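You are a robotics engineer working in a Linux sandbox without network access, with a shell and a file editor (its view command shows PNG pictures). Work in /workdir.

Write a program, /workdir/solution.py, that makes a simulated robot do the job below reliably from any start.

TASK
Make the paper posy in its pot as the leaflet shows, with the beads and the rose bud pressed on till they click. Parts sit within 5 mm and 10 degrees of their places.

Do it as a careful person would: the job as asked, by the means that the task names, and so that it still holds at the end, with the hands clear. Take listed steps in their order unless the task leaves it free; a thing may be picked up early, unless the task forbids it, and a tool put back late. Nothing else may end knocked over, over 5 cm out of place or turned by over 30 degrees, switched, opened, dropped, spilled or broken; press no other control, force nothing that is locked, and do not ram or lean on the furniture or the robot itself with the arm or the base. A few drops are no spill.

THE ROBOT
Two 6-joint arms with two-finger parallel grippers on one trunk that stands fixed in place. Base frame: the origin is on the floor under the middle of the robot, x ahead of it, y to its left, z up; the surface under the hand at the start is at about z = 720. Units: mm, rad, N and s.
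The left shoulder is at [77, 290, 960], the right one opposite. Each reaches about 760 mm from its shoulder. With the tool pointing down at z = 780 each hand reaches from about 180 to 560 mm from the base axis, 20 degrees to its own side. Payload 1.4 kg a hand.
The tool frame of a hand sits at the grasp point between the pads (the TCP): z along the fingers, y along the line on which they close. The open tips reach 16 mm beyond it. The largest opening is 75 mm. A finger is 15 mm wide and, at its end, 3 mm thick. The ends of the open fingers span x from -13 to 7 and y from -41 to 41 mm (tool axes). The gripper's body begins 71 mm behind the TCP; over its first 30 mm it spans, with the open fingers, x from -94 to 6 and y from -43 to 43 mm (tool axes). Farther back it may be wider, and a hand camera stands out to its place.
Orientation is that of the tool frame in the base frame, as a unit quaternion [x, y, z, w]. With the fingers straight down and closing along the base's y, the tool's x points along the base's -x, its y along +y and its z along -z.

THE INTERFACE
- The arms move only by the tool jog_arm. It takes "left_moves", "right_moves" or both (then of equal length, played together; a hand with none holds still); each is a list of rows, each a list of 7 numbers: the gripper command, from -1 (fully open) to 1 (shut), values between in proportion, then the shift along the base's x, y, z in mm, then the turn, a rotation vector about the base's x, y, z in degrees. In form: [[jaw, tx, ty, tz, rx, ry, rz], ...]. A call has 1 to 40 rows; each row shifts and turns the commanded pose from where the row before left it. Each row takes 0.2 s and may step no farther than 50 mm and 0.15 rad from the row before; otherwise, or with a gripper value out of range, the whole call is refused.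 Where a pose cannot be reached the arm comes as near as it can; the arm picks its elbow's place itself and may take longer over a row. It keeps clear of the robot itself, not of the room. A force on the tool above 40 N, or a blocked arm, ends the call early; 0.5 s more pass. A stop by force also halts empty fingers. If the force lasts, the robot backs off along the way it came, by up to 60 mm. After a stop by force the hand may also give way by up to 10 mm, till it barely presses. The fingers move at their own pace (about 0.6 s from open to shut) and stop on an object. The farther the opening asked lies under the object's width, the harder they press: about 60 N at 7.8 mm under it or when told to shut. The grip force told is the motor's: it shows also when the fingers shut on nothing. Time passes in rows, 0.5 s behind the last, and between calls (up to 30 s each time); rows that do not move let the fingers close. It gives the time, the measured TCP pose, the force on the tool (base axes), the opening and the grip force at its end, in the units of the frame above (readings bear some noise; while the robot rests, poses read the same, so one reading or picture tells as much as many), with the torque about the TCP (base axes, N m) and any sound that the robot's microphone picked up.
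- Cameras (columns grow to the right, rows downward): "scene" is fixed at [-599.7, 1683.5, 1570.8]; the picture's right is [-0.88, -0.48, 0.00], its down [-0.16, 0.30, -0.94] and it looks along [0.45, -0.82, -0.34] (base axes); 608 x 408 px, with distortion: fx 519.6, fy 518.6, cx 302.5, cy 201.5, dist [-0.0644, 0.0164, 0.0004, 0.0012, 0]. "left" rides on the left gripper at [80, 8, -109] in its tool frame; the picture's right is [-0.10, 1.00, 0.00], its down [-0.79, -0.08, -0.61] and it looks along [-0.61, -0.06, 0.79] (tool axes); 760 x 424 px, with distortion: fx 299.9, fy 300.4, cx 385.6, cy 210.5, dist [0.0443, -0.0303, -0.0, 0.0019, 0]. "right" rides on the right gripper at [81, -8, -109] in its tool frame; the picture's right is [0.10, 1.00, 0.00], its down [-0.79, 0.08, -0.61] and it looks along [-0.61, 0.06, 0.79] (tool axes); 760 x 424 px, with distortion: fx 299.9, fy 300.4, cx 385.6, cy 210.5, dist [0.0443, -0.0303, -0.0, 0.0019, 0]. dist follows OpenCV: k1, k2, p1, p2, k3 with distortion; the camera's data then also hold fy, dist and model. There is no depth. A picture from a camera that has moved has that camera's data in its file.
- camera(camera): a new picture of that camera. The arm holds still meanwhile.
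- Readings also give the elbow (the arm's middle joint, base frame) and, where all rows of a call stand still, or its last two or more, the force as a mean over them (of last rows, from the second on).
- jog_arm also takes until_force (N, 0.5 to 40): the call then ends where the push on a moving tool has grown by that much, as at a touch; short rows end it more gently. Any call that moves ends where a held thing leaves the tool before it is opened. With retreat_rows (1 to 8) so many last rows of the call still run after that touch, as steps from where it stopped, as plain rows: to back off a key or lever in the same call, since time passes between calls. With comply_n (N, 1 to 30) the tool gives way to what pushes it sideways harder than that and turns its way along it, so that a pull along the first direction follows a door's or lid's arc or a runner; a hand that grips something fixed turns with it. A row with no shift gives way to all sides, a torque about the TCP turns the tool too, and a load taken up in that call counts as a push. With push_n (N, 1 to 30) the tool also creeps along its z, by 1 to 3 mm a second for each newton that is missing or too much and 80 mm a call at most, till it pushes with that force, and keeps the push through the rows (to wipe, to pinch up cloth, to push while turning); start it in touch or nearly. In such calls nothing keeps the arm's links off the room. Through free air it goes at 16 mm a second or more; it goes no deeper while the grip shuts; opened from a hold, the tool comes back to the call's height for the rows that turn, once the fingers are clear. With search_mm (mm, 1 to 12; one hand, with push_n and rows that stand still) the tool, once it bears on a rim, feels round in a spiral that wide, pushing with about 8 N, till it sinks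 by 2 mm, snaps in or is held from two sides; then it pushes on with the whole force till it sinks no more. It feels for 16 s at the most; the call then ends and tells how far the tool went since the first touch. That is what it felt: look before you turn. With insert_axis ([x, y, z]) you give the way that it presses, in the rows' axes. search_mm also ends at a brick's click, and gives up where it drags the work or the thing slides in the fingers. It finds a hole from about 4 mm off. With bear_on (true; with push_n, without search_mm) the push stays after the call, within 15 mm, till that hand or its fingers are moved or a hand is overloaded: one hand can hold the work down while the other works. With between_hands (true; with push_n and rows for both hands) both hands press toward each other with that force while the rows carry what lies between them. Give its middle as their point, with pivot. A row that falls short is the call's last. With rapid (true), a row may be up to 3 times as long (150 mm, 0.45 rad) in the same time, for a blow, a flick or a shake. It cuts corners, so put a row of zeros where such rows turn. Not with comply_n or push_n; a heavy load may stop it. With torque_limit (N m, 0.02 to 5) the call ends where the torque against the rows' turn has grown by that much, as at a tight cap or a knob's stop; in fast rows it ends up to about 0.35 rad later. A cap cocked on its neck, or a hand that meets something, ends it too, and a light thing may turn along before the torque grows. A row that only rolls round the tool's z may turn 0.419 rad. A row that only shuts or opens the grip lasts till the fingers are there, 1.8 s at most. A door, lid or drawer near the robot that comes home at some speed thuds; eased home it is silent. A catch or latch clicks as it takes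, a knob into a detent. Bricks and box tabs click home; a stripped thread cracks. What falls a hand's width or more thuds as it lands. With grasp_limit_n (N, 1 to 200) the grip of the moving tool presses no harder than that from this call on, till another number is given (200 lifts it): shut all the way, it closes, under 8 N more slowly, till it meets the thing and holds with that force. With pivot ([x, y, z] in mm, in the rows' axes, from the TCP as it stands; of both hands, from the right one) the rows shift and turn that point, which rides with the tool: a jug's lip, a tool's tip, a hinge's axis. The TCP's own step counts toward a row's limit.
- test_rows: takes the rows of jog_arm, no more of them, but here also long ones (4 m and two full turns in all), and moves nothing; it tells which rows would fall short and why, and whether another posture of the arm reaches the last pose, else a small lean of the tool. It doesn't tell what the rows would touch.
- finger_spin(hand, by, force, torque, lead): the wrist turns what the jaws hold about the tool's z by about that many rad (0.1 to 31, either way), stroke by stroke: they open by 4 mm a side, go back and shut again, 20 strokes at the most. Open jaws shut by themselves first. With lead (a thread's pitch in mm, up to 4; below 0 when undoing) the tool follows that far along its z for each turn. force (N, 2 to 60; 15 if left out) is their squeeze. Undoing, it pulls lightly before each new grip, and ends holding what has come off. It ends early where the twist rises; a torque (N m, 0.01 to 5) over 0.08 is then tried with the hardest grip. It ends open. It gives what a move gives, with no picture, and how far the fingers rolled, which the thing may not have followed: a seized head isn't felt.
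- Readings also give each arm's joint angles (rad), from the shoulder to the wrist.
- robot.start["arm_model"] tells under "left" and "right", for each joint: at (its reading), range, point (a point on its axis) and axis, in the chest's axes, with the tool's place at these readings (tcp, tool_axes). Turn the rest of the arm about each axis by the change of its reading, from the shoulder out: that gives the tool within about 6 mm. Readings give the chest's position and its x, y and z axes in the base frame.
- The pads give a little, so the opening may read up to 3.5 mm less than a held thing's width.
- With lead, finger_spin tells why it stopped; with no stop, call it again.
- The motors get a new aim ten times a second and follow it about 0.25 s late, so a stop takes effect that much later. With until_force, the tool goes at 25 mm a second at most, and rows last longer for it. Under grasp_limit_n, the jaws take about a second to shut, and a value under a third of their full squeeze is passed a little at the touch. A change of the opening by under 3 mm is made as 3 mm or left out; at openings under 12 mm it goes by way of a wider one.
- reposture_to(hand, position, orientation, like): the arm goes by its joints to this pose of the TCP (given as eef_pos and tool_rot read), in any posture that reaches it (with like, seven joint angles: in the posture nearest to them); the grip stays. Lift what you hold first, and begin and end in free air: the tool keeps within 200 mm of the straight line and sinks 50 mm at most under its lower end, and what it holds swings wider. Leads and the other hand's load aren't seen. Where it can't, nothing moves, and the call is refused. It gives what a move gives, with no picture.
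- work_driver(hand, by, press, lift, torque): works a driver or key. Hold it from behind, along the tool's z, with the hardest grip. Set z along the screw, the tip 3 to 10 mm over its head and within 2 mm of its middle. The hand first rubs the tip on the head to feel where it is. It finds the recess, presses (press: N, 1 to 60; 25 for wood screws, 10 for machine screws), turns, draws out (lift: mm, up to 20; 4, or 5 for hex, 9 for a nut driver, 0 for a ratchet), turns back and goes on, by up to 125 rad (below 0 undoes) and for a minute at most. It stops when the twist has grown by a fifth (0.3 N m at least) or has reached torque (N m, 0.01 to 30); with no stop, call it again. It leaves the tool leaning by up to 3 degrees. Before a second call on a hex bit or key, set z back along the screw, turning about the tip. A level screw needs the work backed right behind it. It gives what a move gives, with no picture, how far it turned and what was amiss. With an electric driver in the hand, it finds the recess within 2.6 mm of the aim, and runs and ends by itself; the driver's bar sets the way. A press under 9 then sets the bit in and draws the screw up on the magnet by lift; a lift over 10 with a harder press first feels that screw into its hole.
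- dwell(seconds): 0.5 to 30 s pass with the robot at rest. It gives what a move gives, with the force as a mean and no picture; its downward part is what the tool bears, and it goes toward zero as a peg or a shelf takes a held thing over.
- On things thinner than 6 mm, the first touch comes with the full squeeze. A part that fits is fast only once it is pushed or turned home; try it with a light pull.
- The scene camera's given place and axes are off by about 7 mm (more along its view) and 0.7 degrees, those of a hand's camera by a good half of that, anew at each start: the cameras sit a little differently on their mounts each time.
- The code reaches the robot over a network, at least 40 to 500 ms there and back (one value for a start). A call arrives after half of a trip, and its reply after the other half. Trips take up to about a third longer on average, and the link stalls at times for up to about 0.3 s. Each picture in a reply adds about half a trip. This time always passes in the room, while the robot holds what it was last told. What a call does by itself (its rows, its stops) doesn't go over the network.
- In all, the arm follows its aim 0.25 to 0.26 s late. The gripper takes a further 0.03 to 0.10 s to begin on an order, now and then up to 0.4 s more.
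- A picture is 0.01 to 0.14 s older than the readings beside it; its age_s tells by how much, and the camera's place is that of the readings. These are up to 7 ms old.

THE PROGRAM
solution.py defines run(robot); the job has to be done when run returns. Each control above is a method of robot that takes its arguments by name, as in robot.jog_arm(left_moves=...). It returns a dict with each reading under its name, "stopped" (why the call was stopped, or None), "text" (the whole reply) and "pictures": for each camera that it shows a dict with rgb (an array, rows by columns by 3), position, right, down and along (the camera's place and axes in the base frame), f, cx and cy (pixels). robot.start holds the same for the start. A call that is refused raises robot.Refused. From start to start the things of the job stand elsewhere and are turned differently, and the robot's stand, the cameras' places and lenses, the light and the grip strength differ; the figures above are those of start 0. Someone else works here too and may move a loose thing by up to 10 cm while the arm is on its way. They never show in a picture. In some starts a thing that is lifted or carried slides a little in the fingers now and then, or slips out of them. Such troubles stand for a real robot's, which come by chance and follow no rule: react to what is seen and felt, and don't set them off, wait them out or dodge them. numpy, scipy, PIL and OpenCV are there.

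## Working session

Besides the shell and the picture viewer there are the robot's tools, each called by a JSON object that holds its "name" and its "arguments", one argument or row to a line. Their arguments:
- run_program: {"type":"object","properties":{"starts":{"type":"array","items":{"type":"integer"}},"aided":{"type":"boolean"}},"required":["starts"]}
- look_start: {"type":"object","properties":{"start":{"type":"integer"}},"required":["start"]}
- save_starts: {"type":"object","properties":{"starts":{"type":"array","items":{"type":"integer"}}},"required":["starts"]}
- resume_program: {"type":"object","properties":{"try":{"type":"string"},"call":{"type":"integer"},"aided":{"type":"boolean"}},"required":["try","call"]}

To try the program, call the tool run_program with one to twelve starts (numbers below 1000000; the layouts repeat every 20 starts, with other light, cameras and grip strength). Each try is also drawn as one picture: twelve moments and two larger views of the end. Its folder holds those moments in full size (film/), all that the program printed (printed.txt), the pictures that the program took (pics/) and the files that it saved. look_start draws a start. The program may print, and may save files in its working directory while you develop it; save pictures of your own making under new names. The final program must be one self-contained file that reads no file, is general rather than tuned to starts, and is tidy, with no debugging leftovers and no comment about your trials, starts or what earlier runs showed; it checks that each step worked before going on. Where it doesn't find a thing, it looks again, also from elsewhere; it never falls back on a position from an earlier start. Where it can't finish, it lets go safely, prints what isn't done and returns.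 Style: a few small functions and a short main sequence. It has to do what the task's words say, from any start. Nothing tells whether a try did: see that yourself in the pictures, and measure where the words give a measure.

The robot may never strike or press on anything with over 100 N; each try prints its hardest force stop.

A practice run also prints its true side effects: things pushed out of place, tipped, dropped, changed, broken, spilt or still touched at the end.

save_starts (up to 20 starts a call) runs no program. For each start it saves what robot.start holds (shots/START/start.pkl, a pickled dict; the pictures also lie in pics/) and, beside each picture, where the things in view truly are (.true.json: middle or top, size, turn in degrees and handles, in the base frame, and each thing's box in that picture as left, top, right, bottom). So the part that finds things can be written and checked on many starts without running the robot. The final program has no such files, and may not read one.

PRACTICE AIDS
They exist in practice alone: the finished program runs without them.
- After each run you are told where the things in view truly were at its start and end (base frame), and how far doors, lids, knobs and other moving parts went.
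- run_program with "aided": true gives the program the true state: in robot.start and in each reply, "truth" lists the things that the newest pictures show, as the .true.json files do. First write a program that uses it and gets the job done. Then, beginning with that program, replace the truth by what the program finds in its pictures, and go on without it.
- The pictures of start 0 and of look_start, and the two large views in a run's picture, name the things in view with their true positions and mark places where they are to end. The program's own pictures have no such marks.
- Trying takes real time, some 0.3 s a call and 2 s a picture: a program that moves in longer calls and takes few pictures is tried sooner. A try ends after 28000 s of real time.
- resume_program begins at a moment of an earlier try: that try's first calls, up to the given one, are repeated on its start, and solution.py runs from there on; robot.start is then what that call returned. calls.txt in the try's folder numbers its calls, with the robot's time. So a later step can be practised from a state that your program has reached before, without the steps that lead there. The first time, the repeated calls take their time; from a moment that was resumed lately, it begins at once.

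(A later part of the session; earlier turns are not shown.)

```bash
cd /workdir && cat dev/src/h_plan.py
```

```text
# ---------------------------------------------------------------- planning

LIFT, SET_DOWN = 42, (10, 25, 42)
ANY_TURN, TILTS = range(0, 360, 15), (-25, -12, 0, 10, 20, 28, 35)


class Grip:
    """The ways to take a part: with its point contact between the fingers and depth mm from their tips, which keep
    above what lies floor mm under it, at any of the turns, tilts and leans. The part is width mm wide there and is
    squeezed with force N. An awkward grip is come to along the fingers, the others along the part's axis."""

    def __init__(self, contact, width, force, depth, turns=ANY_TURN, tilts=TILTS, floor=99.0, flips=(0,), frame=np.eye(4)):
        self.contact, self.width, self.force, self.depth, self.floor = contact, width, force, depth, floor
        self.turns, self.flips, self.frame, self.soft = turns, flips, frame, force < 8
        self.awkward, self.lengths = False, SET_DOWN
        self.set_out(tilts, (0,))

    def set_out(self, tilts, leans):
        options = []
        for flip, lean, tilt in itertools.product(self.flips, leans, tilts):
            aside = 3.5 * np.sin(tilt * DEG) * (self.floor < 10)
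            room = self.floor - 1 - (6 - abs(aside)) * np.sin(abs(tilt) * DEG) - (self.width / 2 + 5) * np.sin(abs(lean) * DEG)
            reach = np.clip(room / np.cos(tilt * DEG), min(self.depth, 1.5), self.depth)
            tool = pose(self.contact) @ about(Z, flip) @ about(X, lean) @ about(Y, -tilt) @ DOWN @ shift(-aside, 0, reach - 15)
            options.append((tool, abs(tilt) + 2 * abs(lean)))
        tools, tilts = map(np.array, zip(*options))
        self.tools = np.concatenate([self.frame @ about(Z, spin) @ tools for spin in self.turns])
        self.tilts = np.tile(tilts, len(self.turns))

    def stretched(self, leans):
        """The same grip with many more attitudes, for a part that is hard to get at."""
        grip = copy.copy(self)
        grip.awkward, grip.lengths, grip.turns = True, (10, 25), range(0, 360, 6) if self.turns is ANY_TURN else self.turns
        grip.set_out(range(-46, 57, 4), leans)
        return grip

    def ways(self, scene, thing, holds):
        """The directions from which these holds are come to."""
        return -(thing.pose @ holds)[..., :3, 2] if self.awkward else scene.way_to(thing)


GRIPS = {
    POT: Grip((0, 0, 81), 11.6, 60, 4, tilts=(0, 15, 30, 42)),
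    LEAF: Grip((0, 0, 72), 2, 25, 9, (90, 270)),
    SHORT_STEM: Grip((0, 0, 85), 3.6, 40, 9, tilts=(*TILTS, 42), floor=8.3),
    LONG_STEM: Grip((0, 0, 118), 3.6, 40, 11, tilts=(*TILTS, 42), floor=14),
    FLOWER: Grip((0, 0, 16.5), 47.4, 3, 8, range(30, 390, 60), floor=16),
    CALYX: Grip((8.2, 0, 9), 50.2, 3, 6, range(0, 360, 72), floor=9, flips=(0, 180)),
    LARGE_CUP: Grip((0, 0, 20), 56, 3, 5),
    MIDDLE_CUP: Grip((0, 0, 19), 42, 3, 5),
    SMALL_CUP: Grip((0, 0, 18), 28.6, 3, 5),
    BEAD: Grip((0, 0, 6), 15.2, 45, 3.2, tilts=TILTS[:-1], floor=5.5),
    BUD: Grip((8.5, 0, 8.3), 16.6, 15, 5, (0,), (-33, *TILTS, 42), 8.3, (0, 180), inverse(ON_ITS_SIDE))}
LEANS = {POT: (0,), FLOWER: (-6, 0, 6), CALYX: (-5, 0, 5), BUD: range(-24, 25, 6)}
AWKWARD = {shape: grip.stretched(LEANS.get(shape, (-12, -6, 0, 6, 12))) for shape, grip in GRIPS.items()}
FINGERTIPS = Grip((0, 0, 0), 0, 20, 0, tilts=(-12, 0, 10, 20))


class Seat:
    """Where a part belongs: on its host at this pose, in one of the spins. Its foot meets the host entry mm higher,
    and it is let go higher by one of the drops."""

    def __init__(self, host, local, entry, drops=(1,), spins=ANY_TURN, clicks=False):
        self.host, self.local, self.entry, self.drops, self.spins, self.clicks = host, local, entry, drops, spins, clicks
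        self.clicked = False

    @property
    def pose(self):
        return self.host.pose @ self.local

    def goals(self, drop):
        return np.array([self.pose @ shift(z=drop) @ about(Z, spin) for spin in self.spins])

    def offset(self, thing):
        """How far the thing's foot is beside and above the seat, and by how many degrees it leans."""
        within = inverse(self.pose) @ thing.pose
        return np.linalg.norm(within[:2, 3]), within[2, 3], angle_between(within[:3, 2], Z)


class Plan:
    """An arm, its grip, the tool's pose in the part's frame, the opening to come with and the part's pose at its goal."""

    def __init__(self, arm, grip, hold, opening, goal, merit):
        self.arm, self.grip, self.hold, self.opening, self.goal, self.merit = arm, grip, hold, opening, goal, merit


def ease(space, arm, tools, opening, way, lengths):
    """How freely the hand gets to each of these poses, coming down the given way; below 0 where it can't."""
    gaps, slack = space.rate(arm, tools, opening)
    score = np.where(gaps > 0.2, np.minimum(gaps + 4.5, 8), -9)
    for length in lengths:
        live = score > 0
        moved = tools[live]
        moved[:, :3, 3] += length * np.broadcast_to(way, (*tools.shape[:-2], 3))[live]
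        gaps, spare = space.rate(arm, moved, opening)
        score[live], slack[live] = np.minimum(score[live], np.where(gaps > 0.5, gaps + 1, -9)), np.minimum(slack[live], spare)
    return np.where(score > 0, score + 12 * np.minimum(slack, 0.3), -9)


def picks(scene, thing, arm, grip):
    """The holds that the arm can take on the thing: for each, how freely and with what opening."""
    if arm.held is thing and thing.pose is not None:
        return np.array([inverse(thing.local)]), np.array([12.0]), np.array([arm.opening])
    merits, openings = np.full((1, len(grip.tools)), 12.0), np.minimum(grip.width + np.array([18, 10, 6]), 75)
    if arm.held not in (None, thing) or isinstance(thing.parent, Arm) and thing.pose is not None:
        merits = -merits
    elif thing.pose is not None:
        space, ways = scene.space(), grip.ways(scene, thing, grip.tools)
        merits = np.array([ease(space, arm, thing.pose @ grip.tools, opening, ways, grip.lengths) - 1.5 * k
                           for k, opening in enumerate(openings[:2 + grip.awkward])])
    rated = merits.max(0) - 0.05 * grip.tilts
    usable = sorted(np.flatnonzero(merits.max(0) > 0), key=lambda k: -rated[k])[:12 if grip.awkward else None]
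    return grip.tools[usable], rated[usable], openings[merits.argmax(0)][usable]


def easiest_grip(scene, thing):
    """The part's usual grip, or its awkward one where that leaves more room, and the arms that can take it so."""
    for grip in (GRIPS[thing.form], AWKWARD[thing.form]):
        merits = np.array([max(picks(scene, thing, arm, grip)[1], default=-9) for arm in scene.robot.arms])
        if merits.max() > 8:
            break
    return grip, [arm for arm, merit in zip(scene.robot.arms, merits) if merit > max(merits.max() - 3, -9)]


def plan_move(scene, thing, goals, way=None, lengths=SET_DOWN, grip=None):
    """The best way to take a thing and to let it go at one of the goals, which it nears down the way; or None. A
    thing whose pose isn't known counts as free to take."""
    grip, space, best = grip or GRIPS[thing.form], scene.space([thing]), None
    for arm in scene.robot.arms:
        holds, merits, openings = picks(scene, thing, arm, grip)
        if not len(holds):
            continue
        puts = ease(space, arm, goals @ holds[:, None], min(grip.width + 5, 75), scene.bench[:3, 2] if way is None else way, lengths)
        merit = np.minimum(merits[:, None], puts) + 0.4 * merits[:, None] + 0.2 * puts
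        k, g = np.unravel_index(np.where(puts > 0, merit, -99).argmax(), merit.shape)
        if puts[k, g] > 0 and (best is None or merit[k, g] > best.merit):
            best = Plan(arm, grip, holds[k], openings[k], goals[g], merit[k, g])
    return best


def plan_fit(scene, thing, seat):
    """The best way to bring a thing to its seat, with as little drop as the fingers leave room for; or None."""
    plans = []
    for drop in seat.drops:
        plan = plan_move(scene, thing, seat.goals(drop), seat.pose[:3, 2], (8, 20, seat.entry + 20 - drop))
        if plan is not None:
            plan.merit -= 0.5 * (drop - seat.drops[0])
            plans.append(plan)
            if plan.merit > FAIR:
                break
    return max(plans, key=lambda plan: plan.merit, default=None)


def merit_of(plan):
    return -50 if plan is None else plan.merit


def pair_off(scene, things, seats):
    """The pairs of thing and seat that are easiest all told, each with its plan; the easiest pair comes first."""
    plans = {(thing, seat): plan_fit(scene, thing, seat) for thing in things for seat in seats}
    pairs = max((list(zip(things, order)) for order in itertools.permutations(seats)),
                key=lambda pairs: sum(min(merit_of(plans[pair]), FAIR) + 0.1 * merit_of(plans[pair]) for pair in pairs))
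    return [(*pair, plans[pair]) for pair in sorted(pairs, key=lambda pair: -merit_of(plans[pair]))]


FAIR = 13


@functools.lru_cache(None)
def attitudes():
    return np.array([aimed((0, 0, 0), *angles) for angles in
                     itertools.product(range(-165, 181, 15), range(-24, 73, 12), (-50, -25, 0, 25, 50))])


def viewpoints(arm, point, distances):
    """Tool poses from which the hand's camera shows the point clear of the fingers, and the camera's places."""
    rays = unit(np.array([(x, y, 1) for x, y in ((0, -0.36), (-0.5, -0.36), (0.5, -0.36))])) @ arm.mount[:3, :3].T
    offsets = np.array([arm.mount[:3, 3] + distance * ray for distance in distances for ray in rays])
    tools = np.repeat(attitudes()[:, None], len(offsets), 1)
    tools[..., :3, 3] = point - np.einsum("aij,oj->aoi", attitudes()[:, :3, :3], offsets)
    tools = tools.reshape(-1, 4, 4)
    tools = tools[arm.slack(arm.reach(tools)) > 0.1]
    return tools, (tools @ arm.mount)[:, :3, 3]


def plan_view(scene, arm, marks, cost, without=(), postures=(), distances=(150, 190, 240, 300)):
    """Postures, the best first, from which the arm sees the marks while the other arm takes the given postures; cost
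    rates the directions from the marks to the eye."""
    other, point = scene.robot.other(arm), np.mean(marks, 0)
    tools, eyes = viewpoints(arm, point, distances)
    joints = arm.reach(tools)
    costs = cost(unit(eyes - point)) + np.linalg.norm(eyes - point, axis=1) / 100 + 0.25 * abs(joints - arm.joints).max(1)
    order = np.argsort(costs)[:1200]
    order = order[scene.space((), other, postures).gap(arm, joints[order], arm.opening) > 13]
    blinds = [gripper(round(other.opening)).triangles(other.tool_at([*postures, other.joints][0])), LEAFLET.triangles(scene.leaflet)]
    blinds = np.concatenate(blinds + [thing.shape.triangles(thing.pose) for thing in scene.placed(without)
                                      if np.linalg.norm(thing.centre - point) < thing.radius + 150])
    for mark in marks if len(order) else ():
        costs[order] += 6 / len(marks) * (cast(blinds, mark, unit(eyes[order] - mark))[0] < distances[0])
    return joints[order[np.argsort(costs[order])]]


def distance_from(arm, places):
    return np.linalg.norm((places - foot_of(arm.side)[:3, 3])[..., :2], axis=-1)


def room_on_table(scene, without):
    """Level poses all over the table, and how far each is from the table's edge, the furniture and the things."""
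    spots = grid_of(np.arange(-225, 100, 10.0), np.arange(-390, 350, 10.0)).reshape(-1, 2)
    points = np.concatenate([carry(inverse(scene.bench) @ thing.pose, thing.shape.skin[::4])
                             for thing in scene.standing(without)])
    x, y = spots.T
    room = np.min([cKDTree(points[:, :2]).query(spots)[0], x + 245, 80 - x, y + 400, 345 - y], axis=0)
    return np.array([scene.bench @ shift(*spot) for spot in spots]), room


def spread_out(places, costs, apart, count):
    """The cheapest places, each that far from the cheaper ones."""
    costs = costs.copy()
    for _ in range(count):
        if np.isfinite(costs.min()):
            place = places[costs.argmin()]
            costs[np.linalg.norm(places[:, :3, 3] - place[:3, 3], axis=1) < apart] = np.inf
            yield place


def plan_free_fit(scene, thing, seat):
    """The best way to bring a part to its seat if it could be taken anyhow."""
    with scene.imagined():
        thing.lose()
        return plan_fit(scene, thing, seat)


def plan_relay(scene, thing, onward=None):
    """A plan that sets a loose part down clear of the posy, and so that it can be taken as the onward plan needs."""
    grip, takers = easiest_grip(scene, thing)
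    if not takers:
        return None
    places, room = room_on_table(scene, [thing])
    spots, space = places[:, :3, 3], scene.space([thing])
    reach = np.min([distance_from(arm, spots) for arm in takers], axis=0)
    later = distance_from(onward.arm if onward else scene.robot.right, spots)
    costs = abs(reach - 370) + 0.5 * abs(later - 370) - 4 * np.minimum(room - thing.radius, 45)
    costs[(room < thing.radius + 12) | (np.linalg.norm((spots - scene.pot_place[:3, 3])[:, :2], axis=1) < POSY_RADIUS)] = np.inf
    plans, turns = [], np.array([about(Z, angle) @ thing.rest for angle in ANY_TURN])
    for place in spread_out(places, costs, 40, 60):
        goals = place @ turns
        if onward:
            goals = goals[ease(space, onward.arm, goals @ onward.hold, onward.opening, scene.bench[:3, 2], SET_DOWN) > 7]
        if len(goals) and (plan := plan_move(scene, thing, goals, grip=grip)):
            plans.append(plan)
            if plan.merit > FAIR or len(plans) > 3:
                break
    return max(plans, key=merit_of, default=None)


POSY_RADIUS = 135
```

```bash
cd /workdir && cat dev/src/i_work.py
```

```text
# ---------------------------------------------------------------- going and looking

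def travel(scene, arm, goal, effort=500):
    """Moves the arm to a posture if there is a clear way, and tells whether there was."""
    path = route(scene.space(other=scene.robot.other(arm)), arm, goal, effort) if arm.slack(goal) > 0 else None
    if path is not None:
        arm.bias = arm.bias * (0.5 if arm.push.any() else 0)
        scene.robot.follow(arm, path, rest=2)
    return path is not None


def go(scene, arm, goal):
    """Moves the arm to a posture; the other one goes home first if it is in the way."""
    other = scene.robot.other(arm)
    if not travel(scene, arm, goal, 100):
        if not parked(other):
            travel(scene, other, home(other))
        if not travel(scene, arm, goal, 1500):
            raise Trouble(f"there is no clear way for the {arm.name} arm")


def parked(arm):
    return abs(arm.joints - home(arm)).max() < 0.1


def park(scene, arm):
    if not parked(arm):
        go(scene, arm, home(arm))


def move_to_view(scene, arm, options):
    if not any(travel(scene, arm, joints, 120) for joints in options[:30:2]):
        raise Trouble("there is no place to look from")


def overlook(scene, point, views):
    """A view of a point on the table from high up, by a free hand and from another side than these views."""
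    taken = np.array([unit(view.eye - point) for view in views if view.holds(view.project(point))] + [-Z])

    def cost(directions):
        return 4 * np.maximum((directions @ taken.T).max(1) - 0.75, 0) / 0.25 + 2 * abs(directions[:, 2] - 0.85)

    arm = min((arm for arm in scene.robot.arms if arm.held is None), key=lambda arm: distance_from(arm, point))
    park(scene, scene.robot.other(arm))
    scene.robot.open(arm, 75)
    options = plan_view(scene, arm, [point + 10 * Z], cost, distances=(260, 330, 420))
    lowest = scene.bench[2, 3] + (100 if scene.pot.pose is not None else 240)
    move_to_view(scene, arm, options[arm.tool_at(options)[:, 2, 3] > lowest])
    return scene.robot.look(arm)


def seek(scene, thing, views=()):
    """Looks for a thing from new places: round where it last was, then all over the table."""
    if thing not in scene.loose:
        raise Trouble(f"a {thing.name} has gone from its place")
    views, new = list(views), []
    spots = list(scene.spots(thing, views, 2)) if views else [(inverse(scene.bench) @ thing.last)[:2, 3]] * 3
    for spot in spots + LOOKOUTS + LOOKOUTS:
        try:
            new.append(overlook(scene, carry(scene.bench, [*spot, 0]), new))
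        except Trouble:
            continue
        if len(views + new) > 1 and scene.find(thing, views + new):
            shot("found", scene, new[-2:], [thing], thing.centre)
            return
    raise Trouble(f"the {thing.name} isn't to be found")


LOOKOUTS = [(70, -300), (-130, -300), (70, 0), (70, 250), (-130, 220), (-130, -40), (190, -310), (190, 300)]


def confirm(scene, thing, views, twists, label=""):
    """Fits the thing to the views; it counts as lost if they don't show it near where it should be."""
    before = thing.pose
    support = scene.search(thing, views, twists, 0.33)
    note(label, thing.name, support, twist_between(before, thing.pose) / IN_DEGREES)
    shot(label, scene, views, [thing], thing.centre)
    if support < 0.2:
        if not isinstance(thing.parent, Arm):
            thing.lose()
        raise Trouble(f"the {thing.name} isn't where it should be")


def offsets(*ranges):
    """All twists with these values (mm and degrees), the smallest first."""
    twists = grid_of(*ranges).reshape(-1, 6)
    return twists[np.argsort(np.linalg.norm(twists, axis=1))]


STILL = (0,)
SHIFTS = offsets((-6, 0, 6), (-6, 0, 6), STILL, STILL, STILL, STILL)
SLIDES = offsets((-7, 0, 7), STILL, (-5, 0, 5), STILL, (-12, 0, 12), STILL)
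SLIPS = offsets(STILL, STILL, (-4, 0, 4), STILL, STILL, STILL)
HEIGHTS = offsets(STILL, STILL, (0, 4, 8, 13), STILL, STILL, STILL)


# ---------------------------------------------------------------- taking and setting down

HELD_GIVE, SOFT_GIVE = (1.2, 0.3, 1.2, 1, 4, 1), (1.2, 0.6, 1.2, 3, 4, 4)
SEATED_GIVE = (0.3, 0.3, 0.4, 1.5, 1.5, 2)
POT_WEIGHT = 7


def grips(arm, grip):
    """Whether the fingers stand as far apart as the part is wide."""
    return max(0.3 * grip.width, grip.width - (0.45 * grip.width if grip.soft else 4.5)) < arm.opening < grip.width + 2.5


def take(scene, thing, plan):
    """Grips the thing after a close look at it."""
    robot, arm, way = scene.robot, plan.arm, plan.grip.ways(scene, thing, plan.hold)
    park(scene, robot.other(arm))
    robot.open(arm, plan.opening)
    go(scene, arm, arm.reach(pose(way * plan.grip.lengths[-1]) @ thing.pose @ plan.hold))
    twists = SHIFTS if thing in scene.loose else SHIFTS[:1]
    confirm(scene, thing, [robot.look(arm)], twists, "seen")
    robot.settle(arm, pose(way * 14) @ thing.pose @ plan.hold, 1.5)
    confirm(scene, thing, [robot.look(arm)], twists, "close")
    tool = thing.pose @ plan.hold
    miss = robot.settle(arm, tool, 0.9)
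    robot.shut(arm, plan.grip.force)
    note("gripped", miss, arm.opening, twist_between(tool, arm.tool)[:3])
    if not grips(arm, plan.grip):
        raise Trouble(f"the fingers missed the {thing.name}")
    thing.last = thing.pose
    off = (carry(inverse(arm.tool), carry(tool, 12 * Z)) - 12 * Z) * [1, 0, 1]
    thing.attach(arm, arm.tool @ pose(off) @ inverse(plan.hold), SOFT_GIVE if plan.grip.soft else HELD_GIVE, arm.tool @ shift(z=10))
    arm.held, arm.grip = thing, plan.grip
    if plan.grip.soft:
        thing.shape = thing.form.squashed(plan.hold[:3, 1], min((arm.opening + 0.3) / plan.grip.width, 1))
        thing.forms.append(thing.shape)


def lift(scene, arm, height):
    up = scene.bench[:3, 2]
    arm.push = up * POT_WEIGHT * (arm.held is scene.pot)
    lifted = arm.tool @ shift(z=-arm.grip.lengths[-1]) if arm.grip.awkward else pose(up * height) @ arm.tool
    scene.robot.settle(arm, lifted, 4)
    note("lifted", arm.opening)
    if arm.held.form is not LEAF:
        confirm(scene, arm.held, [scene.robot.look(arm)], SLIDES, "lifted")


def let_go(scene, arm, way, length):
    """Opens the fingers a little and draws them off along the way."""
    arm.held = None
    scene.robot.open(arm, min(arm.grip.width + 5, 75))
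    scene.robot.follow(arm, straight(arm, arm.tool, pose(way * length) @ arm.tool), rest=2)


def set_down(scene, arm, goal, height):
    robot, thing, up = scene.robot, arm.held, scene.bench[:3, 2]
    go(scene, arm, arm.reach(pose(up * height) @ goal @ inverse(thing.local)))
    confirm(scene, thing, [robot.look(arm)], SLIDES, "carried")
    tool = goal @ inverse(thing.local)
    robot.settle(arm, pose(up * 5) @ tool, 2)
    if arm.push.any():
        robot.follow(arm, straight(arm, arm.tool, tool, 2))
        arm.push, arm.bias = np.zeros(3), np.zeros(6)
    robot.settle(arm, tool, 1.5, tries=2)
    scene.lay(thing, goal)
    let_go(scene, arm, up, LIFT)
    confirm(scene, thing, [robot.look(arm)], SHIFTS, "set down")


def fetch(scene, thing, plan, height=LIFT):
    if plan.arm.held is not thing:
        take(scene, thing, plan)
        lift(scene, plan.arm, height)


def shift_to(scene, thing, plan):
    if plan is None:
        raise Trouble(f"there is no way to move the {thing.name}")
    note("===== move", thing.name, plan.arm.name, plan.merit, plan.goal[:2, 3])
    height = 16 if np.linalg.norm((plan.goal - thing.pose)[:3, 3]) < 25 else LIFT
    fetch(scene, thing, plan, height)
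    set_down(scene, plan.arm, plan.goal, height)


# ---------------------------------------------------------------- fitting

def press(robot, arm, tool, axis):
    """Goes on to the pose, pushing harder and harder against the axis. Tells whether it has clicked."""
    clicks, start = robot.clicks, arm.tool
    for force in range(3, 40, 3):
        left = (arm.tool - tool)[:3, 3] @ axis
        arm.push = -axis * force
        robot.follow(arm, [arm.reach(pose(max(left - 3, 0) * axis) @ tool)], rest=2)
        note("press", force, arm.force @ axis, arm.force, twist_between(tool, arm.tool)[:3] @ axis, twist_between(tool, arm.tool)[:3], robot.clicks - clicks)
        if robot.clicks > clicks:
            break
    arm.push = np.zeros(3)
    robot.follow(arm, [arm.reach(pose(max((arm.tool - tool)[:3, 3] @ axis, 0) * axis) @ tool)], rest=2)
    return robot.clicks > clicks


class Fitting:
    """One hand brings a part to its seat while the other one's camera watches from the side."""

    def __init__(self, scene, arm, seat, goal):
        self.scene, self.robot, self.thing, self.seat, self.arm = scene, scene.robot, arm.held, seat, arm
        self.first = arm.held.local
        goal = inverse(seat.pose) @ goal
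        self.drop, self.spin = goal[2, 3], pose(axes=goal[:3, :3])

    @property
    def axis(self):
        return self.seat.pose[:3, 2]

    @property
    def height(self):
        return self.seat.offset(self.thing)[1]

    def tool_for(self, height, x=0.0, y=0.0):
        return self.seat.pose @ shift(x, y, height) @ self.spin @ inverse(self.thing.local)

    def watch(self):
        scene, seat, other = self.scene, self.seat, self.robot.other(self.arm)
        tools = np.array([self.tool_for(height) for height in (seat.entry, self.drop, self.drop + 45)])
        mouth = carry(seat.pose, seat.entry * Z)
        own = unit(np.cross(self.axis, (tools[0] @ self.arm.mount)[:3, 3] - mouth))

        def cost(directions):
            return 4 * abs(directions @ self.axis - 0.3) + 1.5 * (1 - abs(directions @ own))

        self.robot.open(other, 75)
        marks = [mouth + self.axis, mouth + 6 * self.axis]
        move_to_view(scene, other, plan_view(scene, other, marks, cost, [self.thing, *self.hosts()], self.arm.reach(tools)))
        confirm(scene, scene.pot, [self.robot.look(other)], SHIFTS, "watch")

    def hosts(self):
        """The pot, and the stem with what is on it."""
        host = self.seat.host
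        on_it = [thing for thing in self.scene.placed([self.thing]) if thing.parent is host is not self.scene.pot]
        return list(dict.fromkeys([self.scene.pot, host, *on_it]))

    def measure(self, label=""):
        scene, thing, seat = self.scene, self.thing, self.seat
        views = own, side = self.robot.look(self.arm), self.robot.look(self.robot.other(self.arm))
        scene.refine([scene.pot], [own], (7, 4, 2))
        moved = scene.align(side, self.hosts())
        own.give, side.give = 0.3, 1.2
        if thing.parent is self.arm:
            scene.search(thing, views, SLIDES, 0.4)
        scene.search(thing, views, SLIPS if thing.parent is self.arm else HEIGHTS)
        things = [*self.hosts(), thing]
        supports = scene.refine(things, views)
        note(label, np.round(supports, 2), (inverse(seat.pose) @ thing.pose)[:3, 3] - seat.entry * Z, "lean", seat.offset(thing)[2],
             "pot", scene.pot.pose[:3, 3], "side", moved, "in hand", twist_between(self.first, thing.local) / IN_DEGREES if thing.parent is self.arm else "")
        shot(label, scene, views, things, carry(seat.pose, seat.entry * Z))
        if supports[0] < 0.15:
            scene.pot.lose()
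        if min(supports[0], supports[-1]) < 0.15:
            raise Trouble(f"the pot or the {thing.name} isn't where it should be")

    def hover(self, height, tolerance):
        across = np.diag([1, 1, 0.3]) @ self.seat.pose[:3, :3].T
        return self.robot.settle(self.arm, self.tool_for(height), tolerance, self.thing.local[:3, 3], across)

    def advance(self):
        """Goes on by a step so short that it presses only lightly where it is blocked."""
        goal = self.tool_for(max(min(self.height, self.seat.entry) - 3, self.drop))
        self.robot.follow(self.arm, straight(self.arm, self.arm.tool, goal, 1.5))
        note("  advanced", (inverse(self.seat.pose) @ self.thing.pose)[:3, 3] - self.seat.entry * Z, self.arm.force)

    def feed(self):
        """Feeds the part in; where it bears on the rim, it is rubbed round on it."""
        self.advance()
        for radius in (0.9, 1.6):
            if self.height < self.seat.entry - 1.4:
                break
            angles = np.arange(16) * np.pi / 4
            ring = radius * np.minimum(np.sin(angles / 4) * 2, 1) * np.array([np.cos(angles), np.sin(angles)])
            self.arm.push = -2.5 * self.axis
            self.robot.follow(self.arm, self.arm.reach(np.array([self.tool_for(self.seat.entry - 1, *xy) for xy in ring.T])))
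            self.arm.push = np.zeros(3)
            note("  rubbed", (inverse(self.seat.pose) @ self.thing.pose)[:3, 3] - self.seat.entry * Z, self.arm.force)
            self.advance()
        if self.height < self.seat.entry - 1.4:
            self.advance()

    def enter(self):
        entry = self.seat.entry
        go(self.scene, self.arm, self.arm.reach(self.tool_for(entry + 20)))
        self.watch()
        self.measure("above")
        for _ in range(8):
            self.hover(entry + 3, 0.8)
            self.measure("near")
            note("  hover", self.hover(entry + 1.5, 0.45))
            self.feed()
            self.measure("fed")
            aside, height, _ = self.seat.offset(self.thing)
            if height < entry - 2 and aside < 2:
                return
            self.hover(entry + 6, 2)
        raise Trouble(f"the {self.thing.name} doesn't go in")

    def lower(self):
        self.robot.settle(self.arm, self.tool_for(self.drop), 1.5, self.thing.local[:3, 3], self.axis[None], 2)
        note("down", (inverse(self.seat.pose) @ self.thing.pose)[:3, 3], self.arm.force)

    def leave(self):
        scene, thing, seat = self.scene, self.thing, self.seat
        fingertips = carry(inverse(seat.pose), carry(self.arm.tool, 15 * Z))[2]
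        thing.attach(seat.host, seat.pose @ self.spin, (0.6, 0.6, 3, 3, 3, 10))
        let_go(scene, self.arm, self.axis, max(self.drop + thing.height - fingertips + 14, 30))
        self.measure("released")
        if thing.form in (SHORT_STEM, LONG_STEM):
            thing.local = thing.local @ inverse(self.spin)
        thing.attach(seat.host, thing.pose, SEATED_GIVE)


def fit_on(scene, thing, seat, plan):
    note("===== fit", thing.name, plan.arm.name, plan.merit, "tilt", angle_between(plan.hold[:3, 2], -Z), "drop", (inverse(seat.pose) @ plan.goal)[2, 3])
    fetch(scene, thing, plan)
    fitting = Fitting(scene, plan.arm, seat, plan.goal)
    fitting.enter()
    if thing.form is BEAD:
        seat.clicked = press(scene.robot, plan.arm, fitting.tool_for(0), fitting.axis)
    else:
        fitting.lower()
    fitting.leave()


def put_back(scene, arm):
    """Stands a held leaf or stem in its rack again, by feel."""
    thing, seat = arm.held, Seat(scene.racks, inverse(scene.bench) @ arm.held.last, 21)
    fitting = Fitting(scene, arm, seat, seat.goals(1)[0])
    note("===== put back", thing.name)
    park(scene, scene.robot.other(arm))
    go(scene, arm, arm.reach(fitting.tool_for(LIFT)))
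    for _ in range(5):
        fitting.hover(seat.entry + 2, 0.5)
        fitting.feed()
        if fitting.height < seat.entry - 3:
            fitting.lower()
            thing.attach(scene.racks, seat.pose, RACKED_GIVE)
            return let_go(scene, arm, fitting.axis, LIFT + 15)
    raise Trouble(f"the {thing.name} doesn't go back into its rack")


def push_home(scene, thing, seat):
    """Takes hold of a part that is on its way in already, and brings it home."""
    goal = max(seat.goals(seat.drops[-1] / 2), key=lambda goal: goal[:3, 0] @ thing.pose[:3, 0])
    plan = plan_move(scene, thing, goal[None], seat.pose[:3, 2], (8, 20))
    if plan is None:
        raise Trouble(f"there is no way to push the {thing.name} home")
    note("===== push home", thing.name, plan.arm.name, plan.merit)
    take(scene, thing, plan)
    fitting = Fitting(scene, plan.arm, seat, plan.goal)
    fitting.watch()
    fitting.lower()
    fitting.leave()


def press_home(scene, thing, seat):
    """Presses on the top of a bead or bud with the shut fingers till it clicks."""
    robot, axis, space = scene.robot, seat.pose[:3, 2], scene.space([thing])
    holds = shift(z=thing.height) @ FINGERTIPS.tools
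    merits = np.array([ease(space, arm, seat.pose @ holds, 0, axis, (15, 30)) - 0.2 * FINGERTIPS.tilts for arm in robot.arms])
    side, which = np.unravel_index(merits.argmax(), merits.shape)
    arm, hold = robot.arms[side], holds[which]
    note("===== press home", thing.name, arm.name, merits.max(), FINGERTIPS.tilts[which])
    if merits.max() < 0:
        raise Trouble(f"there is no way to press on the {thing.name}")
    park(scene, robot.other(arm))
    robot.open(arm, 30)
    go(scene, arm, arm.reach(seat.pose @ shift(z=30) @ hold))
    confirm(scene, scene.pot, [robot.look(arm)], SHIFTS, "over")
    confirm(scene, thing, [robot.look(arm)], SHIFTS[:1], "over")
    robot.shut(arm, FINGERTIPS.force)
    robot.settle(arm, seat.pose @ shift(z=seat.offset(thing)[1] + 3) @ hold, 0.8)
    seat.clicked = press(robot, arm, seat.pose @ hold, axis)
    if seat.clicked:
        thing.attach(seat.host, seat.pose, SEATED_GIVE)
    robot.follow(arm, straight(arm, arm.tool, seat.pose @ shift(z=30) @ hold))
```

```bash
cd /workdir && cat dev/src/j_job.py dev/debug.py tools/dry.py tools/build.sh
```

```text
# ---------------------------------------------------------------- the job

def steps_of(scene):
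    """The leaflet's steps in their order: for each, the parts and their seats."""
    def socket(mouth, spins=ANY_TURN):
        return Seat(scene.pot, mouth @ shift(z=-22), 22, spins=spins)

    def pin(stem, height, drops, **more):
        return Seat(stem, shift(z=height), stem.height - height, drops, **more)

    rose = zip([scene.calyx, *scene.cups], (102, 105.5, 109.5, 113.5), ((2, 5, 8), (2, 5, 8), (4, 7, 10, 13), (4, 7, 9, 11)))
    return [(scene.leaves, [socket(mouth, (0, 180)) for mouth in FLAT_SOCKETS]),
            (scene.stems, [socket(mouth) for mouth in ROUND_SOCKETS]),
            (scene.flowers, [pin(stem, 75, (1.5, 3, 5), spins=range(0, 360, 60)) for stem in scene.stems]),
            (scene.beads, [pin(stem, 80, (1,), clicks=True) for stem in scene.stems]),
            ([scene.long_stem], [socket(MIDDLE_SOCKET)]),
            *[([thing], [pin(scene.long_stem, height, drops)]) for thing, height, drops in rose],
            ([scene.bud], [pin(scene.long_stem, 117.5, (5, 7, 9), clicks=True)])]


def rehearse(scene, steps):
    """Seats the parts in thought, and tells whether the hands can do that."""
    for things, seats in steps:
        loose = things[0] in scene.loose
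        for thing, seat, plan in [(*pair, None) for pair in zip(things, seats)] if loose else pair_off(scene, things, seats):
            plan = plan or loose and plan_free_fit(scene, thing, seat) or None
            note("    rehearse", thing.name, merit_of(plan), plan and plan.arm.name)
            if merit_of(plan) < 9:
                return False
            thing.attach(seat.host, seat.pose)
    return True


def choose_pot_place(scene, steps):
    """Where the pot is to stand: near the robot, with a round socket facing the right arm."""
    places, room = room_on_table(scene, scene.loose)
    spots, right, left = places[:, :3, 3], *scene.robot.arms
    crowd = sum(1 - ramp(np.linalg.norm((spots - thing.centre)[:, :2], axis=1), 90, 130) for thing in scene.loose[1:])
    costs = abs(distance_from(right, spots) - 380) + np.maximum(distance_from(left, spots) - 520, 0) + 20 * crowd
    costs += 2 * np.maximum(370 - spots[:, 0], 0) - np.minimum(room, 100)
    for place in spread_out(places, np.where(room > 65, costs, np.inf), 25, 20):
        outward = inverse(scene.bench)[:3, :3] @ (place - foot_of(1))[:3, 3]
        place = place @ turn(Z * np.arctan2(outward[1], outward[0])) @ about(Z, 60)
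        note("  pot place", place[:2, 3])
        with scene.imagined():
            for thing in scene.loose:
                thing.lose()
            scene.lay(scene.pot, place)
            for leaf, seat in zip(*steps[0]):
                leaf.attach(scene.pot, seat.pose)
            if rehearse(scene, steps[1:4]):
                return place
    raise Trouble("there is no place for the pot")


def recover(scene):
    """After trouble: notes what has slipped from the fingers, and draws the hands back."""
    robot = scene.robot
    for arm in robot.arms:
        thing = arm.held
        robot.jog(arm, [[arm.jaw, 0, 0, 0, 0, 0, 0]] * 5)
        if thing is not None and not grips(arm, arm.grip):
            thing.lose()
            arm.held = None
        if arm.held is not scene.pot:
            arm.push = np.zeros(3)
        if arm.held is None and arm.jaw > 0.99:
            robot.open(arm, min(arm.opening + 14, 75))
        if scene.space().gap(arm, arm.joints, arm.opening, arm.carried)[0] < 10:
            back = arm.tool @ shift(z=-30) if arm.held is None else arm.tool @ pose(30 * arm.held.local[:3, 2])
            path = straight(arm, arm.tool, back)
            robot.follow(arm, [arm.joints, *path[arm.slack(path) > 0.05]])


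def persist(scene, things, action):
    """Repeats an action till it tells that its work is done, finding first what is lost."""
    for _ in range(TRIES):
        try:
            for thing in [scene.pot, *things]:
                if thing.pose is None:
                    seek(scene, thing)
            if action():
                return
        except Trouble as trouble:
            note("TROUBLE", trouble)
            with contextlib.suppress(Trouble):
                recover(scene)
    raise Trouble(f"the {things[0].name} isn't done after {TRIES} tries")


TRIES = 9


def make_room(scene, thing):
    """Moves a part that lies where the posy is to stand or would be shut in by it; tells whether it is clear."""
    spot = scene.pot_place[:3, 3]
    if np.linalg.norm((thing.centre - spot)[:2]) > POSY_RADIUS - 20 and thing.parent is scene.racks:
        return True
    shift_to(scene, thing, plan_relay(scene, thing))
    return False


def pot_stands_right(scene):
    twists = [twist_between(scene.pot.pose, scene.pot_place @ about(Z, angle)) / IN_DEGREES for angle in (0, 120, 240)]
    return min(map(np.linalg.norm, twists)) < 15 and scene.pot.parent is scene.racks


def turn_pot(scene, thing, seat):
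    """Stands the pot at its place, turned so that the part can be brought to this seat."""
    goals = []
    for angle in (0, 120, 240):
        with scene.imagined():
            scene.lay(scene.pot, scene.pot_place @ about(Z, angle))
            goals.append((merit_of(plan_fit(scene, thing, seat)), scene.pot.pose))
    best = max(merit for merit, _ in goals)
    goals = np.array([goal for merit, goal in goals if merit > min(best - 1, FAIR)])
    plan = plan_move(scene, scene.pot, goals, grip=easiest_grip(scene, scene.pot)[0])
    if plan is None and isinstance(thing.parent, Arm):
        put_back(scene, thing.parent)
    else:
        shift_to(scene, scene.pot, plan)


def seated(thing, seat):
    if thing.parent is not seat.host or thing.pose is None:
        return False
    aside, height, lean = seat.offset(thing)
    return aside < 3 and abs(height) < 3 and lean < 8 and seat.clicked == seat.clicks


def seat_part(scene, thing, seat):
    """Does the next thing that brings the part to its seat, and tells whether it is there."""
    if thing.parent is seat.host:
        (press_home if seat.clicks else push_home)(scene, thing, seat)
        return seated(thing, seat)
    plan = plan_fit(scene, thing, seat)
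    if thing in scene.leaves and (merit_of(plan) < FAIR or not pot_stands_right(scene)):
        turn_pot(scene, thing, seat)
    elif thing in scene.loose and merit_of(plan) < min(10, merit_of(onward := plan_free_fit(scene, thing, seat)) - 3):
        shift_to(scene, thing, plan_relay(scene, thing, onward))
    elif plan is not None:
        fit_on(scene, thing, seat, plan)
    elif isinstance(thing.parent, Arm):
        put_back(scene, thing.parent)
    else:
        turn_pot(scene, thing, seat)
    return seated(thing, seat)


def do_step(scene, things, seats):
    while left := [thing for thing in things if not any(seated(thing, seat) for seat in seats)]:
        checkpoint(scene)
        persist(scene, left, lambda: True)
        free = [seat for seat in seats if not any(seated(thing, seat) for thing in things)]
        thing, seat, _ = pair_off(scene, left, free)[0]
        persist(scene, [thing], functools.partial(seat_part, scene, thing, seat))


def look_round(robot):
    """Calibrates the arms and finds everything."""
    views = survey(robot)
    scene = Scene(robot, views, calibrate(robot, views))
    for thing in [thing for thing in scene.loose if not scene.find(thing, views)]:
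        seek(scene, thing, views)
    scene.level(views)
    return scene


def make_posy(scene):
    steps = scene.steps
    if not hasattr(scene, "pot_place"):
        scene.pot_place = choose_pot_place(scene, steps)
        checkpoint(scene)
    if not any(leaf.parent is scene.pot for leaf in scene.leaves):
        for thing in scene.loose[1:]:
            persist(scene, [thing], functools.partial(make_room, scene, thing))
    for things, seats in steps:
        do_step(scene, things, seats)
    for arm in scene.robot.arms:
        park(scene, arm)


# ---- development only
import pickle, time, os, traceback, glob, resource
LOG = open("log.txt", "w")
TRACE, COUNT, T0, CALLS = [], [0, 0.0], time.time(), [0]
np.set_printoptions(precision=2, suppress=True, linewidth=200)
def note(*a):
    print("%4d" % COUNT[1], *[np.round(x, 2) if isinstance(x, (float, np.floating)) else x for x in a], file=LOG, flush=True)
def heard(reply):
    COUNT[1] = reply["t"]
    extra = [l for l in reply["text"].split("\n") if l.strip() and not l.startswith(("t:", "left_", "right_", "chest", "left joints allow", "right joints allow"))]
    if extra or reply["stopped"]:
        note("  HEARD", reply["stopped"], extra)
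def trace(arm, goal):
    TRACE.append(dict(t=COUNT[1], arm=arm.name, goal=np.array(goal), order=arm.order.copy(), motors=arm.motors.copy(), joints=arm.joints, play=arm.play,
                      heading=arm.heading.copy(), bias=arm.bias.copy(), force=arm.force, torque=arm.torque, push=arm.push.copy(), opening=arm.opening))
def packed(view):
    import cv2
    pic = dict(view.picture); pic["rgb"] = cv2.imencode(".png", pic["rgb"], [cv2.IMWRITE_PNG_COMPRESSION, 1])[1]
    return dict(arm=view.arm.name, picture=pic, posture=view.posture, camera=view.camera, tool=view.tool, jaws=view.jaws, other_hand=view.other_hand)
def shot(label, scene, views, things, centre):
    os.makedirs("shots", exist_ok=True)
    COUNT[0] += 1
    pickle.dump(dict(label=label, views=[packed(v) for v in views], which=[scene.things.index(t) for t in things], centre=centre,
                     poses=[t.pose for t in scene.things], corners=[None if t.shape is t.form else t.shape.corners for t in scene.things],
                     local=[t.local for t in scene.things], hinge=[t.hinge for t in scene.things], give=[t.give for t in scene.things],
                     parent=[None if t.parent is None else t.parent.name if isinstance(t.parent, Arm) else scene.things.index(t.parent) for t in scene.things],
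                     tools={a.name: a.tool for a in scene.robot.arms}, bench=scene.bench, leaflet=scene.leaflet, t=COUNT[1]),
                open("shots/%03d.pkl" % COUNT[0], "wb"))
    print("[%d]" % COUNT[0], file=LOG, end="")
class Counting:
    def __init__(self, link):
        self.link, self.start = link, link.start
    def __getattr__(self, name):
        def call(**k):
            CALLS[0] += 1
            return getattr(self.link, name)(**k)
        return call
def _named():
    return {id(v): k for k, v in globals().items() if isinstance(v, (Shape, type, Grip))}
class Saver(pickle.Pickler):
    names = None
    def persistent_id(self, obj):
        return "link" if isinstance(obj, Counting) else self.names.get(id(obj)) if isinstance(obj, (Shape, type, Grip)) else None
def checkpoint(scene):
    r = scene.robot
    r.jog(r.right, [[r.right.jaw, 0, 0, 0, 0, 0, 0]])
    os.makedirs("ckpt", exist_ok=True)
    with open("ckpt/%.2f_%d.pkl" % (COUNT[1], CALLS[0]), "wb") as f:
        s = Saver(f); s.names = _named(); s.dump((scene, CALLS[0]))
    note("##### checkpoint call", CALLS[0], "real", round(time.time() - T0), "cpu", round(time.process_time()))
def restore(link):
    name = open("/workdir/dev/resume.txt").read().strip()
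    class Loader(pickle.Unpickler):
        def persistent_load(self, key):
            return link if key == "link" else globals()[key]
    scene, CALLS[0] = Loader(open(name, "rb")).load()
    for arm in scene.robot.arms:
        was = arm.motors
        arm.read(link.start)
        note("resumed", name, link.start["t"], (arm.motors - was) * 1000)
    clicked = [[s.clicked for s in seats] for _, seats in scene.steps]
    scene.steps = steps_of(scene)
    for flags, (_, seats) in zip(clicked, scene.steps):
        for flag, seat in zip(flags, seats):
            seat.clicked = flag
    return scene
def run(link):
    link = Counting(link)
    try:
        if link.start["t"] > 0:
            scene = restore(link)
        else:
            scene = look_round(Robot(link))
            scene.steps = steps_of(scene)
        make_posy(scene)
        note("DONE")
    except Exception:
        note(traceback.format_exc())
    pickle.dump(TRACE, open("trace.pkl", "wb"))
    note("real time", time.time() - T0, "cpu", time.process_time(), "MB", resource.getrusage(0).ru_maxrss // 1000)
# dry run of the whole job without pictures: dry.py [-v] starts (surveyed scenes) or run:call checkpoints
exec(open('/workdir/tools/lib.py').read())
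VERB='-v' in sys.argv;LOGS=[];ROWS=[0];TRIES=4
def note(*a):
    s=' '.join(str(np.round(x,1) if isinstance(x,(float,np.floating,np.ndarray)) else x) for x in a)
    if s.startswith(('=====','TROUBLE')):
        LOGS.append(s)
        if VERB: print(s,round(time.process_time()),flush=True)
def _follow(self,arm,path,rest=1):
    if (arm.slack(np.array(path))<0).any(): raise Trouble("can't reach that far")
    arm.play=0;arm.motors=arm.motors_for(path[-1]);ROWS[0]+=len(path)+rest+3
    for _ in range(3): arm.motors=arm.motors+path[-1]-arm.joints
Robot.follow=_follow;Robot.jog=lambda *a,**k:None;Robot.look=lambda *a:None
def _open(self,arm,w): arm.opening=w;arm.jaw=0
Robot.open=_open
_take=take
def take(scene,thing,plan):
    Robot.shut=lambda self,arm,f:setattr(arm,'opening',plan.grip.width*(0.83 if plan.grip.soft and thing.form is not CALYX else 1)-0.5)
    _take(scene,thing,plan);Robot.shut=lambda self,arm,f:setattr(arm,'opening',0)
Robot.shut=lambda self,arm,f:setattr(arm,'opening',0)
def confirm(*a): pass
Fitting.measure=lambda *a:None
def press(robot,arm,tool,axis): robot.follow(arm,[arm.reach(tool)]);return True
for s in [a for a in sys.argv[1:] if a!='-v']:
    if ':' in s:
        r,c=s.split(':');sc=load_ckpt(r,int(c) if c else min(int(f.split('_')[-1][:-4]) for f in glob.glob(f'/workdir/runs/{r}/ckpt/*')))
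        if not c: del sc.pot_place
    else: robot,views,sc=load_scene(int(s))
    sc.steps=steps_of(sc);LOGS.clear();t=time.process_time();ROWS[0]=0
    try: make_posy(sc);res='DONE'
    except Trouble as e: res=f'FAIL {e}';dump_scene(sc,f'/tmp/fail{s}.pkl')
    low=[l[6:44] for l in LOGS if l.startswith('=====') and any(w.replace('.','').replace('-','').isdigit() and '.' in w and float(w)<11 for w in l.split('left' if ' left ' in l else 'right')[-1].split()[:1])]
    print(s,res,'cpu',round(time.process_time()-t),'rows s',ROWS[0]//5,'moves',sum('move' in l for l in LOGS),'low',low,sorted({l for l in LOGS if l.startswith('TROUBLE')}),flush=True)
#!/bin/bash
# build.sh [run call]  -> dev solution; with arguments also sets the checkpoint to resume from
cd /workdir; cat dev/src/*.py dev/debug.py $EXTRA > solution.py; python3 -m py_compile solution.py
if [ -n "$1" ]; then ls /workdir/runs/$1/ckpt/*_$2.pkl | tee dev/resume.txt; fi
```

```bash
cd /workdir && tools/build.sh
```

```text
(no output)
```

{"name": "run_program", "arguments": {
  "starts": [0,11,12]
}}

```text
start 0: the program ran to its end; ended at 842 s after 399 calls; force stops 0; side effects: none; picture: runs/019_start0/film.png
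truly, at the start (base frame, mm): posy pot middle [518.0, -77.0, 763.0], turned 86.0 degrees; paper leaf middle [489.0, -257.0, 782.0], turned 0.0 degrees; paper leaf middle [489.0, -323.0, 782.0], turned 0.0 degrees; paper leaf middle [489.0, -389.0, 782.0], turned 0.0 degrees; short stem middle [490.0, 152.0, 770.0], turned -90.0 degrees; star flower middle [358.0, -331.0, 728.0], turned 110.0 degrees; short stem middle [490.0, 102.0, 770.0], turned -90.0 degrees; star flower middle [328.0, -483.0, 728.0], turned 117.0 degrees; short stem middle [490.0, 52.0, 770.0], turned -90.0 degrees; star flower middle [477.0, -464.0, 728.0], turned 164.0 degrees; long stem middle [490.0, 2.0, 791.0], turned -90.0 degrees; rose calyx middle [613.0, 180.0, 725.0], turned 120.0 degrees; large petal cup middle [365.0, -86.0, 733.0], turned -58.0 degrees; middle petal cup middle [346.0, 134.0, 733.0], turned -97.0 degrees; small petal cup middle [524.0, -186.0, 732.0], turned 71.0 degrees; yellow bead middle [382.0, -198.0, 727.0], turned 45.0 degrees
truly, at the end (base frame, mm): posy pot middle [377.0, -58.0, 763.0], turned -113.0 degrees; paper leaf middle [387.0, -126.0, 821.0], turned 97.0 degrees; paper leaf middle [432.0, -16.0, 821.0], turned 37.0 degrees; paper leaf middle [314.0, -30.0, 821.0], turned -23.0 degrees; short stem middle [372.0, -19.0, 823.0], turned 101.0 degrees; star flower middle [358.0, -331.0, 728.0], turned 110.0 degrees; short stem middle [346.0, -81.0, 823.0], turned 23.0 degrees; star flower middle [328.0, -483.0, 728.0], turned 117.0 degrees; short stem middle [413.0, -73.0, 823.0], turned -96.0 degrees; star flower middle [425.0, -511.0, 728.0], turned 167.0 degrees; long stem middle [490.0, 2.0, 791.0], turned -90.0 degrees; rose calyx middle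 [613.0, 180.0, 725.0], turned 120.0 degrees; large petal cup middle [404.0, -264.0, 733.0], turned -48.0 degrees; middle petal cup middle [346.0, 134.0, 733.0], turned -97.0 degrees; small petal cup middle [524.0, -186.0, 732.0], turned 71.0 degrees; yellow bead middle [335.0, -175.0, 727.0], turned -151.0 degrees

start 11: the program ran to its end; ended at 606 s after 325 calls; force stops 0; side effects: py stem1 is still touched; picture: runs/019_start11/film.png
truly, at the start (base frame, mm): posy pot middle [554.0, -94.0, 763.0], turned 93.0 degrees; paper leaf middle [539.0, -207.0, 782.0], turned 0.0 degrees; paper leaf middle [539.0, -273.0, 782.0], turned 0.0 degrees; paper leaf middle [539.0, -339.0, 782.0], turned 0.0 degrees; short stem middle [540.0, 202.0, 770.0], turned -90.0 degrees; star flower middle [377.0, 35.0, 728.0], turned -13.0 degrees; short stem middle [540.0, 152.0, 770.0], turned -90.0 degrees; star flower middle [378.0, -280.0, 728.0], turned -139.0 degrees; short stem middle [540.0, 102.0, 770.0], turned -90.0 degrees; star flower middle [387.0, -366.0, 728.0], turned -177.0 degrees; long stem middle [540.0, 52.0, 791.0], turned -90.0 degrees; rose calyx middle [366.0, 114.0, 725.0], turned 44.0 degrees; large petal cup middle [347.0, -56.0, 733.0], turned 81.0 degrees; middle petal cup middle [474.0, 15.0, 733.0], turned 90.0 degrees; small petal cup middle [452.0, -234.0, 732.0], turned -132.0 degrees; yellow bead middle [458.0, -37.0, 727.0], turned -10.0 degrees
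truly, at the end (base frame, mm): posy pot middle [396.0, -100.0, 763.0], turned -120.0 degrees; paper leaf middle [397.0, -169.0, 821.0], turned -90.0 degrees; paper leaf middle [455.0, -65.0, 821.0], turned 30.0 degrees; paper leaf middle [336.0, -66.0, 821.0], turned -30.0 degrees; short stem middle [395.0, -61.0, 823.0], turned 2.0 degrees; star flower middle [377.0, 35.0, 728.0], turned -13.0 degrees; short stem middle [371.0, -107.0, 860.0], turned 172.0 degrees; star flower middle [378.0, -280.0, 728.0], turned -139.0 degrees; short stem middle [540.0, 102.0, 770.0], turned -90.0 degrees; star flower middle [387.0, -366.0, 728.0], turned -177.0 degrees; long stem middle [540.0, 52.0, 791.0], turned -90.0 degrees; rose calyx middle [366.0, 114.0, 725.0], turned 44.0 degrees; large petal cup middle [455.0, -313.0, 733.0], turned 111.0 degrees; middle petal cup middle [474.0, 15.0, 733.0], turned 90.0 degrees; small petal cup middle [452.0, -234.0, 732.0], turned -132.0 degrees; yellow bead middle [446.0, -413.0, 727.0], turned -99.0 degrees

start 12: the program ran to its end; ended at 689 s after 359 calls; force stops 0; side effects: py stem1 is still touched; picture: runs/019_start12/film.png
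truly, at the start (base frame, mm): posy pot middle [493.0, -44.0, 763.0], turned 104.0 degrees; paper leaf middle [489.0, -207.0, 782.0], turned 0.0 degrees; paper leaf middle [489.0, -273.0, 782.0], turned 0.0 degrees; paper leaf middle [489.0, -339.0, 782.0], turned 0.0 degrees; short stem middle [490.0, 202.0, 770.0], turned -90.0 degrees; star flower middle [410.0, -337.0, 728.0], turned 132.0 degrees; short stem middle [490.0, 152.0, 770.0], turned -90.0 degrees; star flower middle [296.0, -351.0, 728.0], turned -169.0 degrees; short stem middle [490.0, 102.0, 770.0], turned -90.0 degrees; star flower middle [665.0, -361.0, 728.0], turned -7.0 degrees; long stem middle [490.0, 52.0, 791.0], turned -90.0 degrees; rose calyx middle [417.0, 161.0, 725.0], turned 133.0 degrees; large petal cup middle [311.0, 0.0, 733.0], turned -179.0 degrees; middle petal cup middle [384.0, -110.0, 733.0], turned -122.0 degrees; small petal cup middle [525.0, -144.0, 732.0], turned 20.0 degrees; yellow bead middle [562.0, -269.0, 727.0], turned -140.0 degrees
truly, at the end (base frame, mm): posy pot middle [406.0, -100.0, 763.0], turned -118.0 degrees; paper leaf middle [408.0, -169.0, 821.0], turned 92.0 degrees; paper leaf middle [465.0, -64.0, 821.0], turned 32.0 degrees; paper leaf middle [346.0, -67.0, 821.0], turned -28.0 degrees; short stem middle [405.0, -61.0, 823.0], turned 144.0 degrees; star flower middle [410.0, -337.0, 728.0], turned 132.0 degrees; short stem middle [380.0, -112.0, 863.0], turned -173.0 degrees; star flower middle [296.0, -351.0, 728.0], turned -169.0 degrees; short stem middle [490.0, 102.0, 771.0], turned -86.0 degrees; star flower middle [665.0, -361.0, 728.0], turned -7.0 degrees; long stem middle [490.0, 52.0, 791.0], turned -90.0 degrees; rose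 calyx middle [417.0, 161.0, 725.0], turned 133.0 degrees; large petal cup middle [311.0, 0.0, 733.0], turned -179.0 degrees; middle petal cup middle [434.0, -411.0, 733.0], turned -142.0 degrees; small petal cup middle [525.0, -144.0, 732.0], turned 20.0 degrees; yellow bead middle [562.0, -269.0, 727.0], turned -140.0 degrees
```

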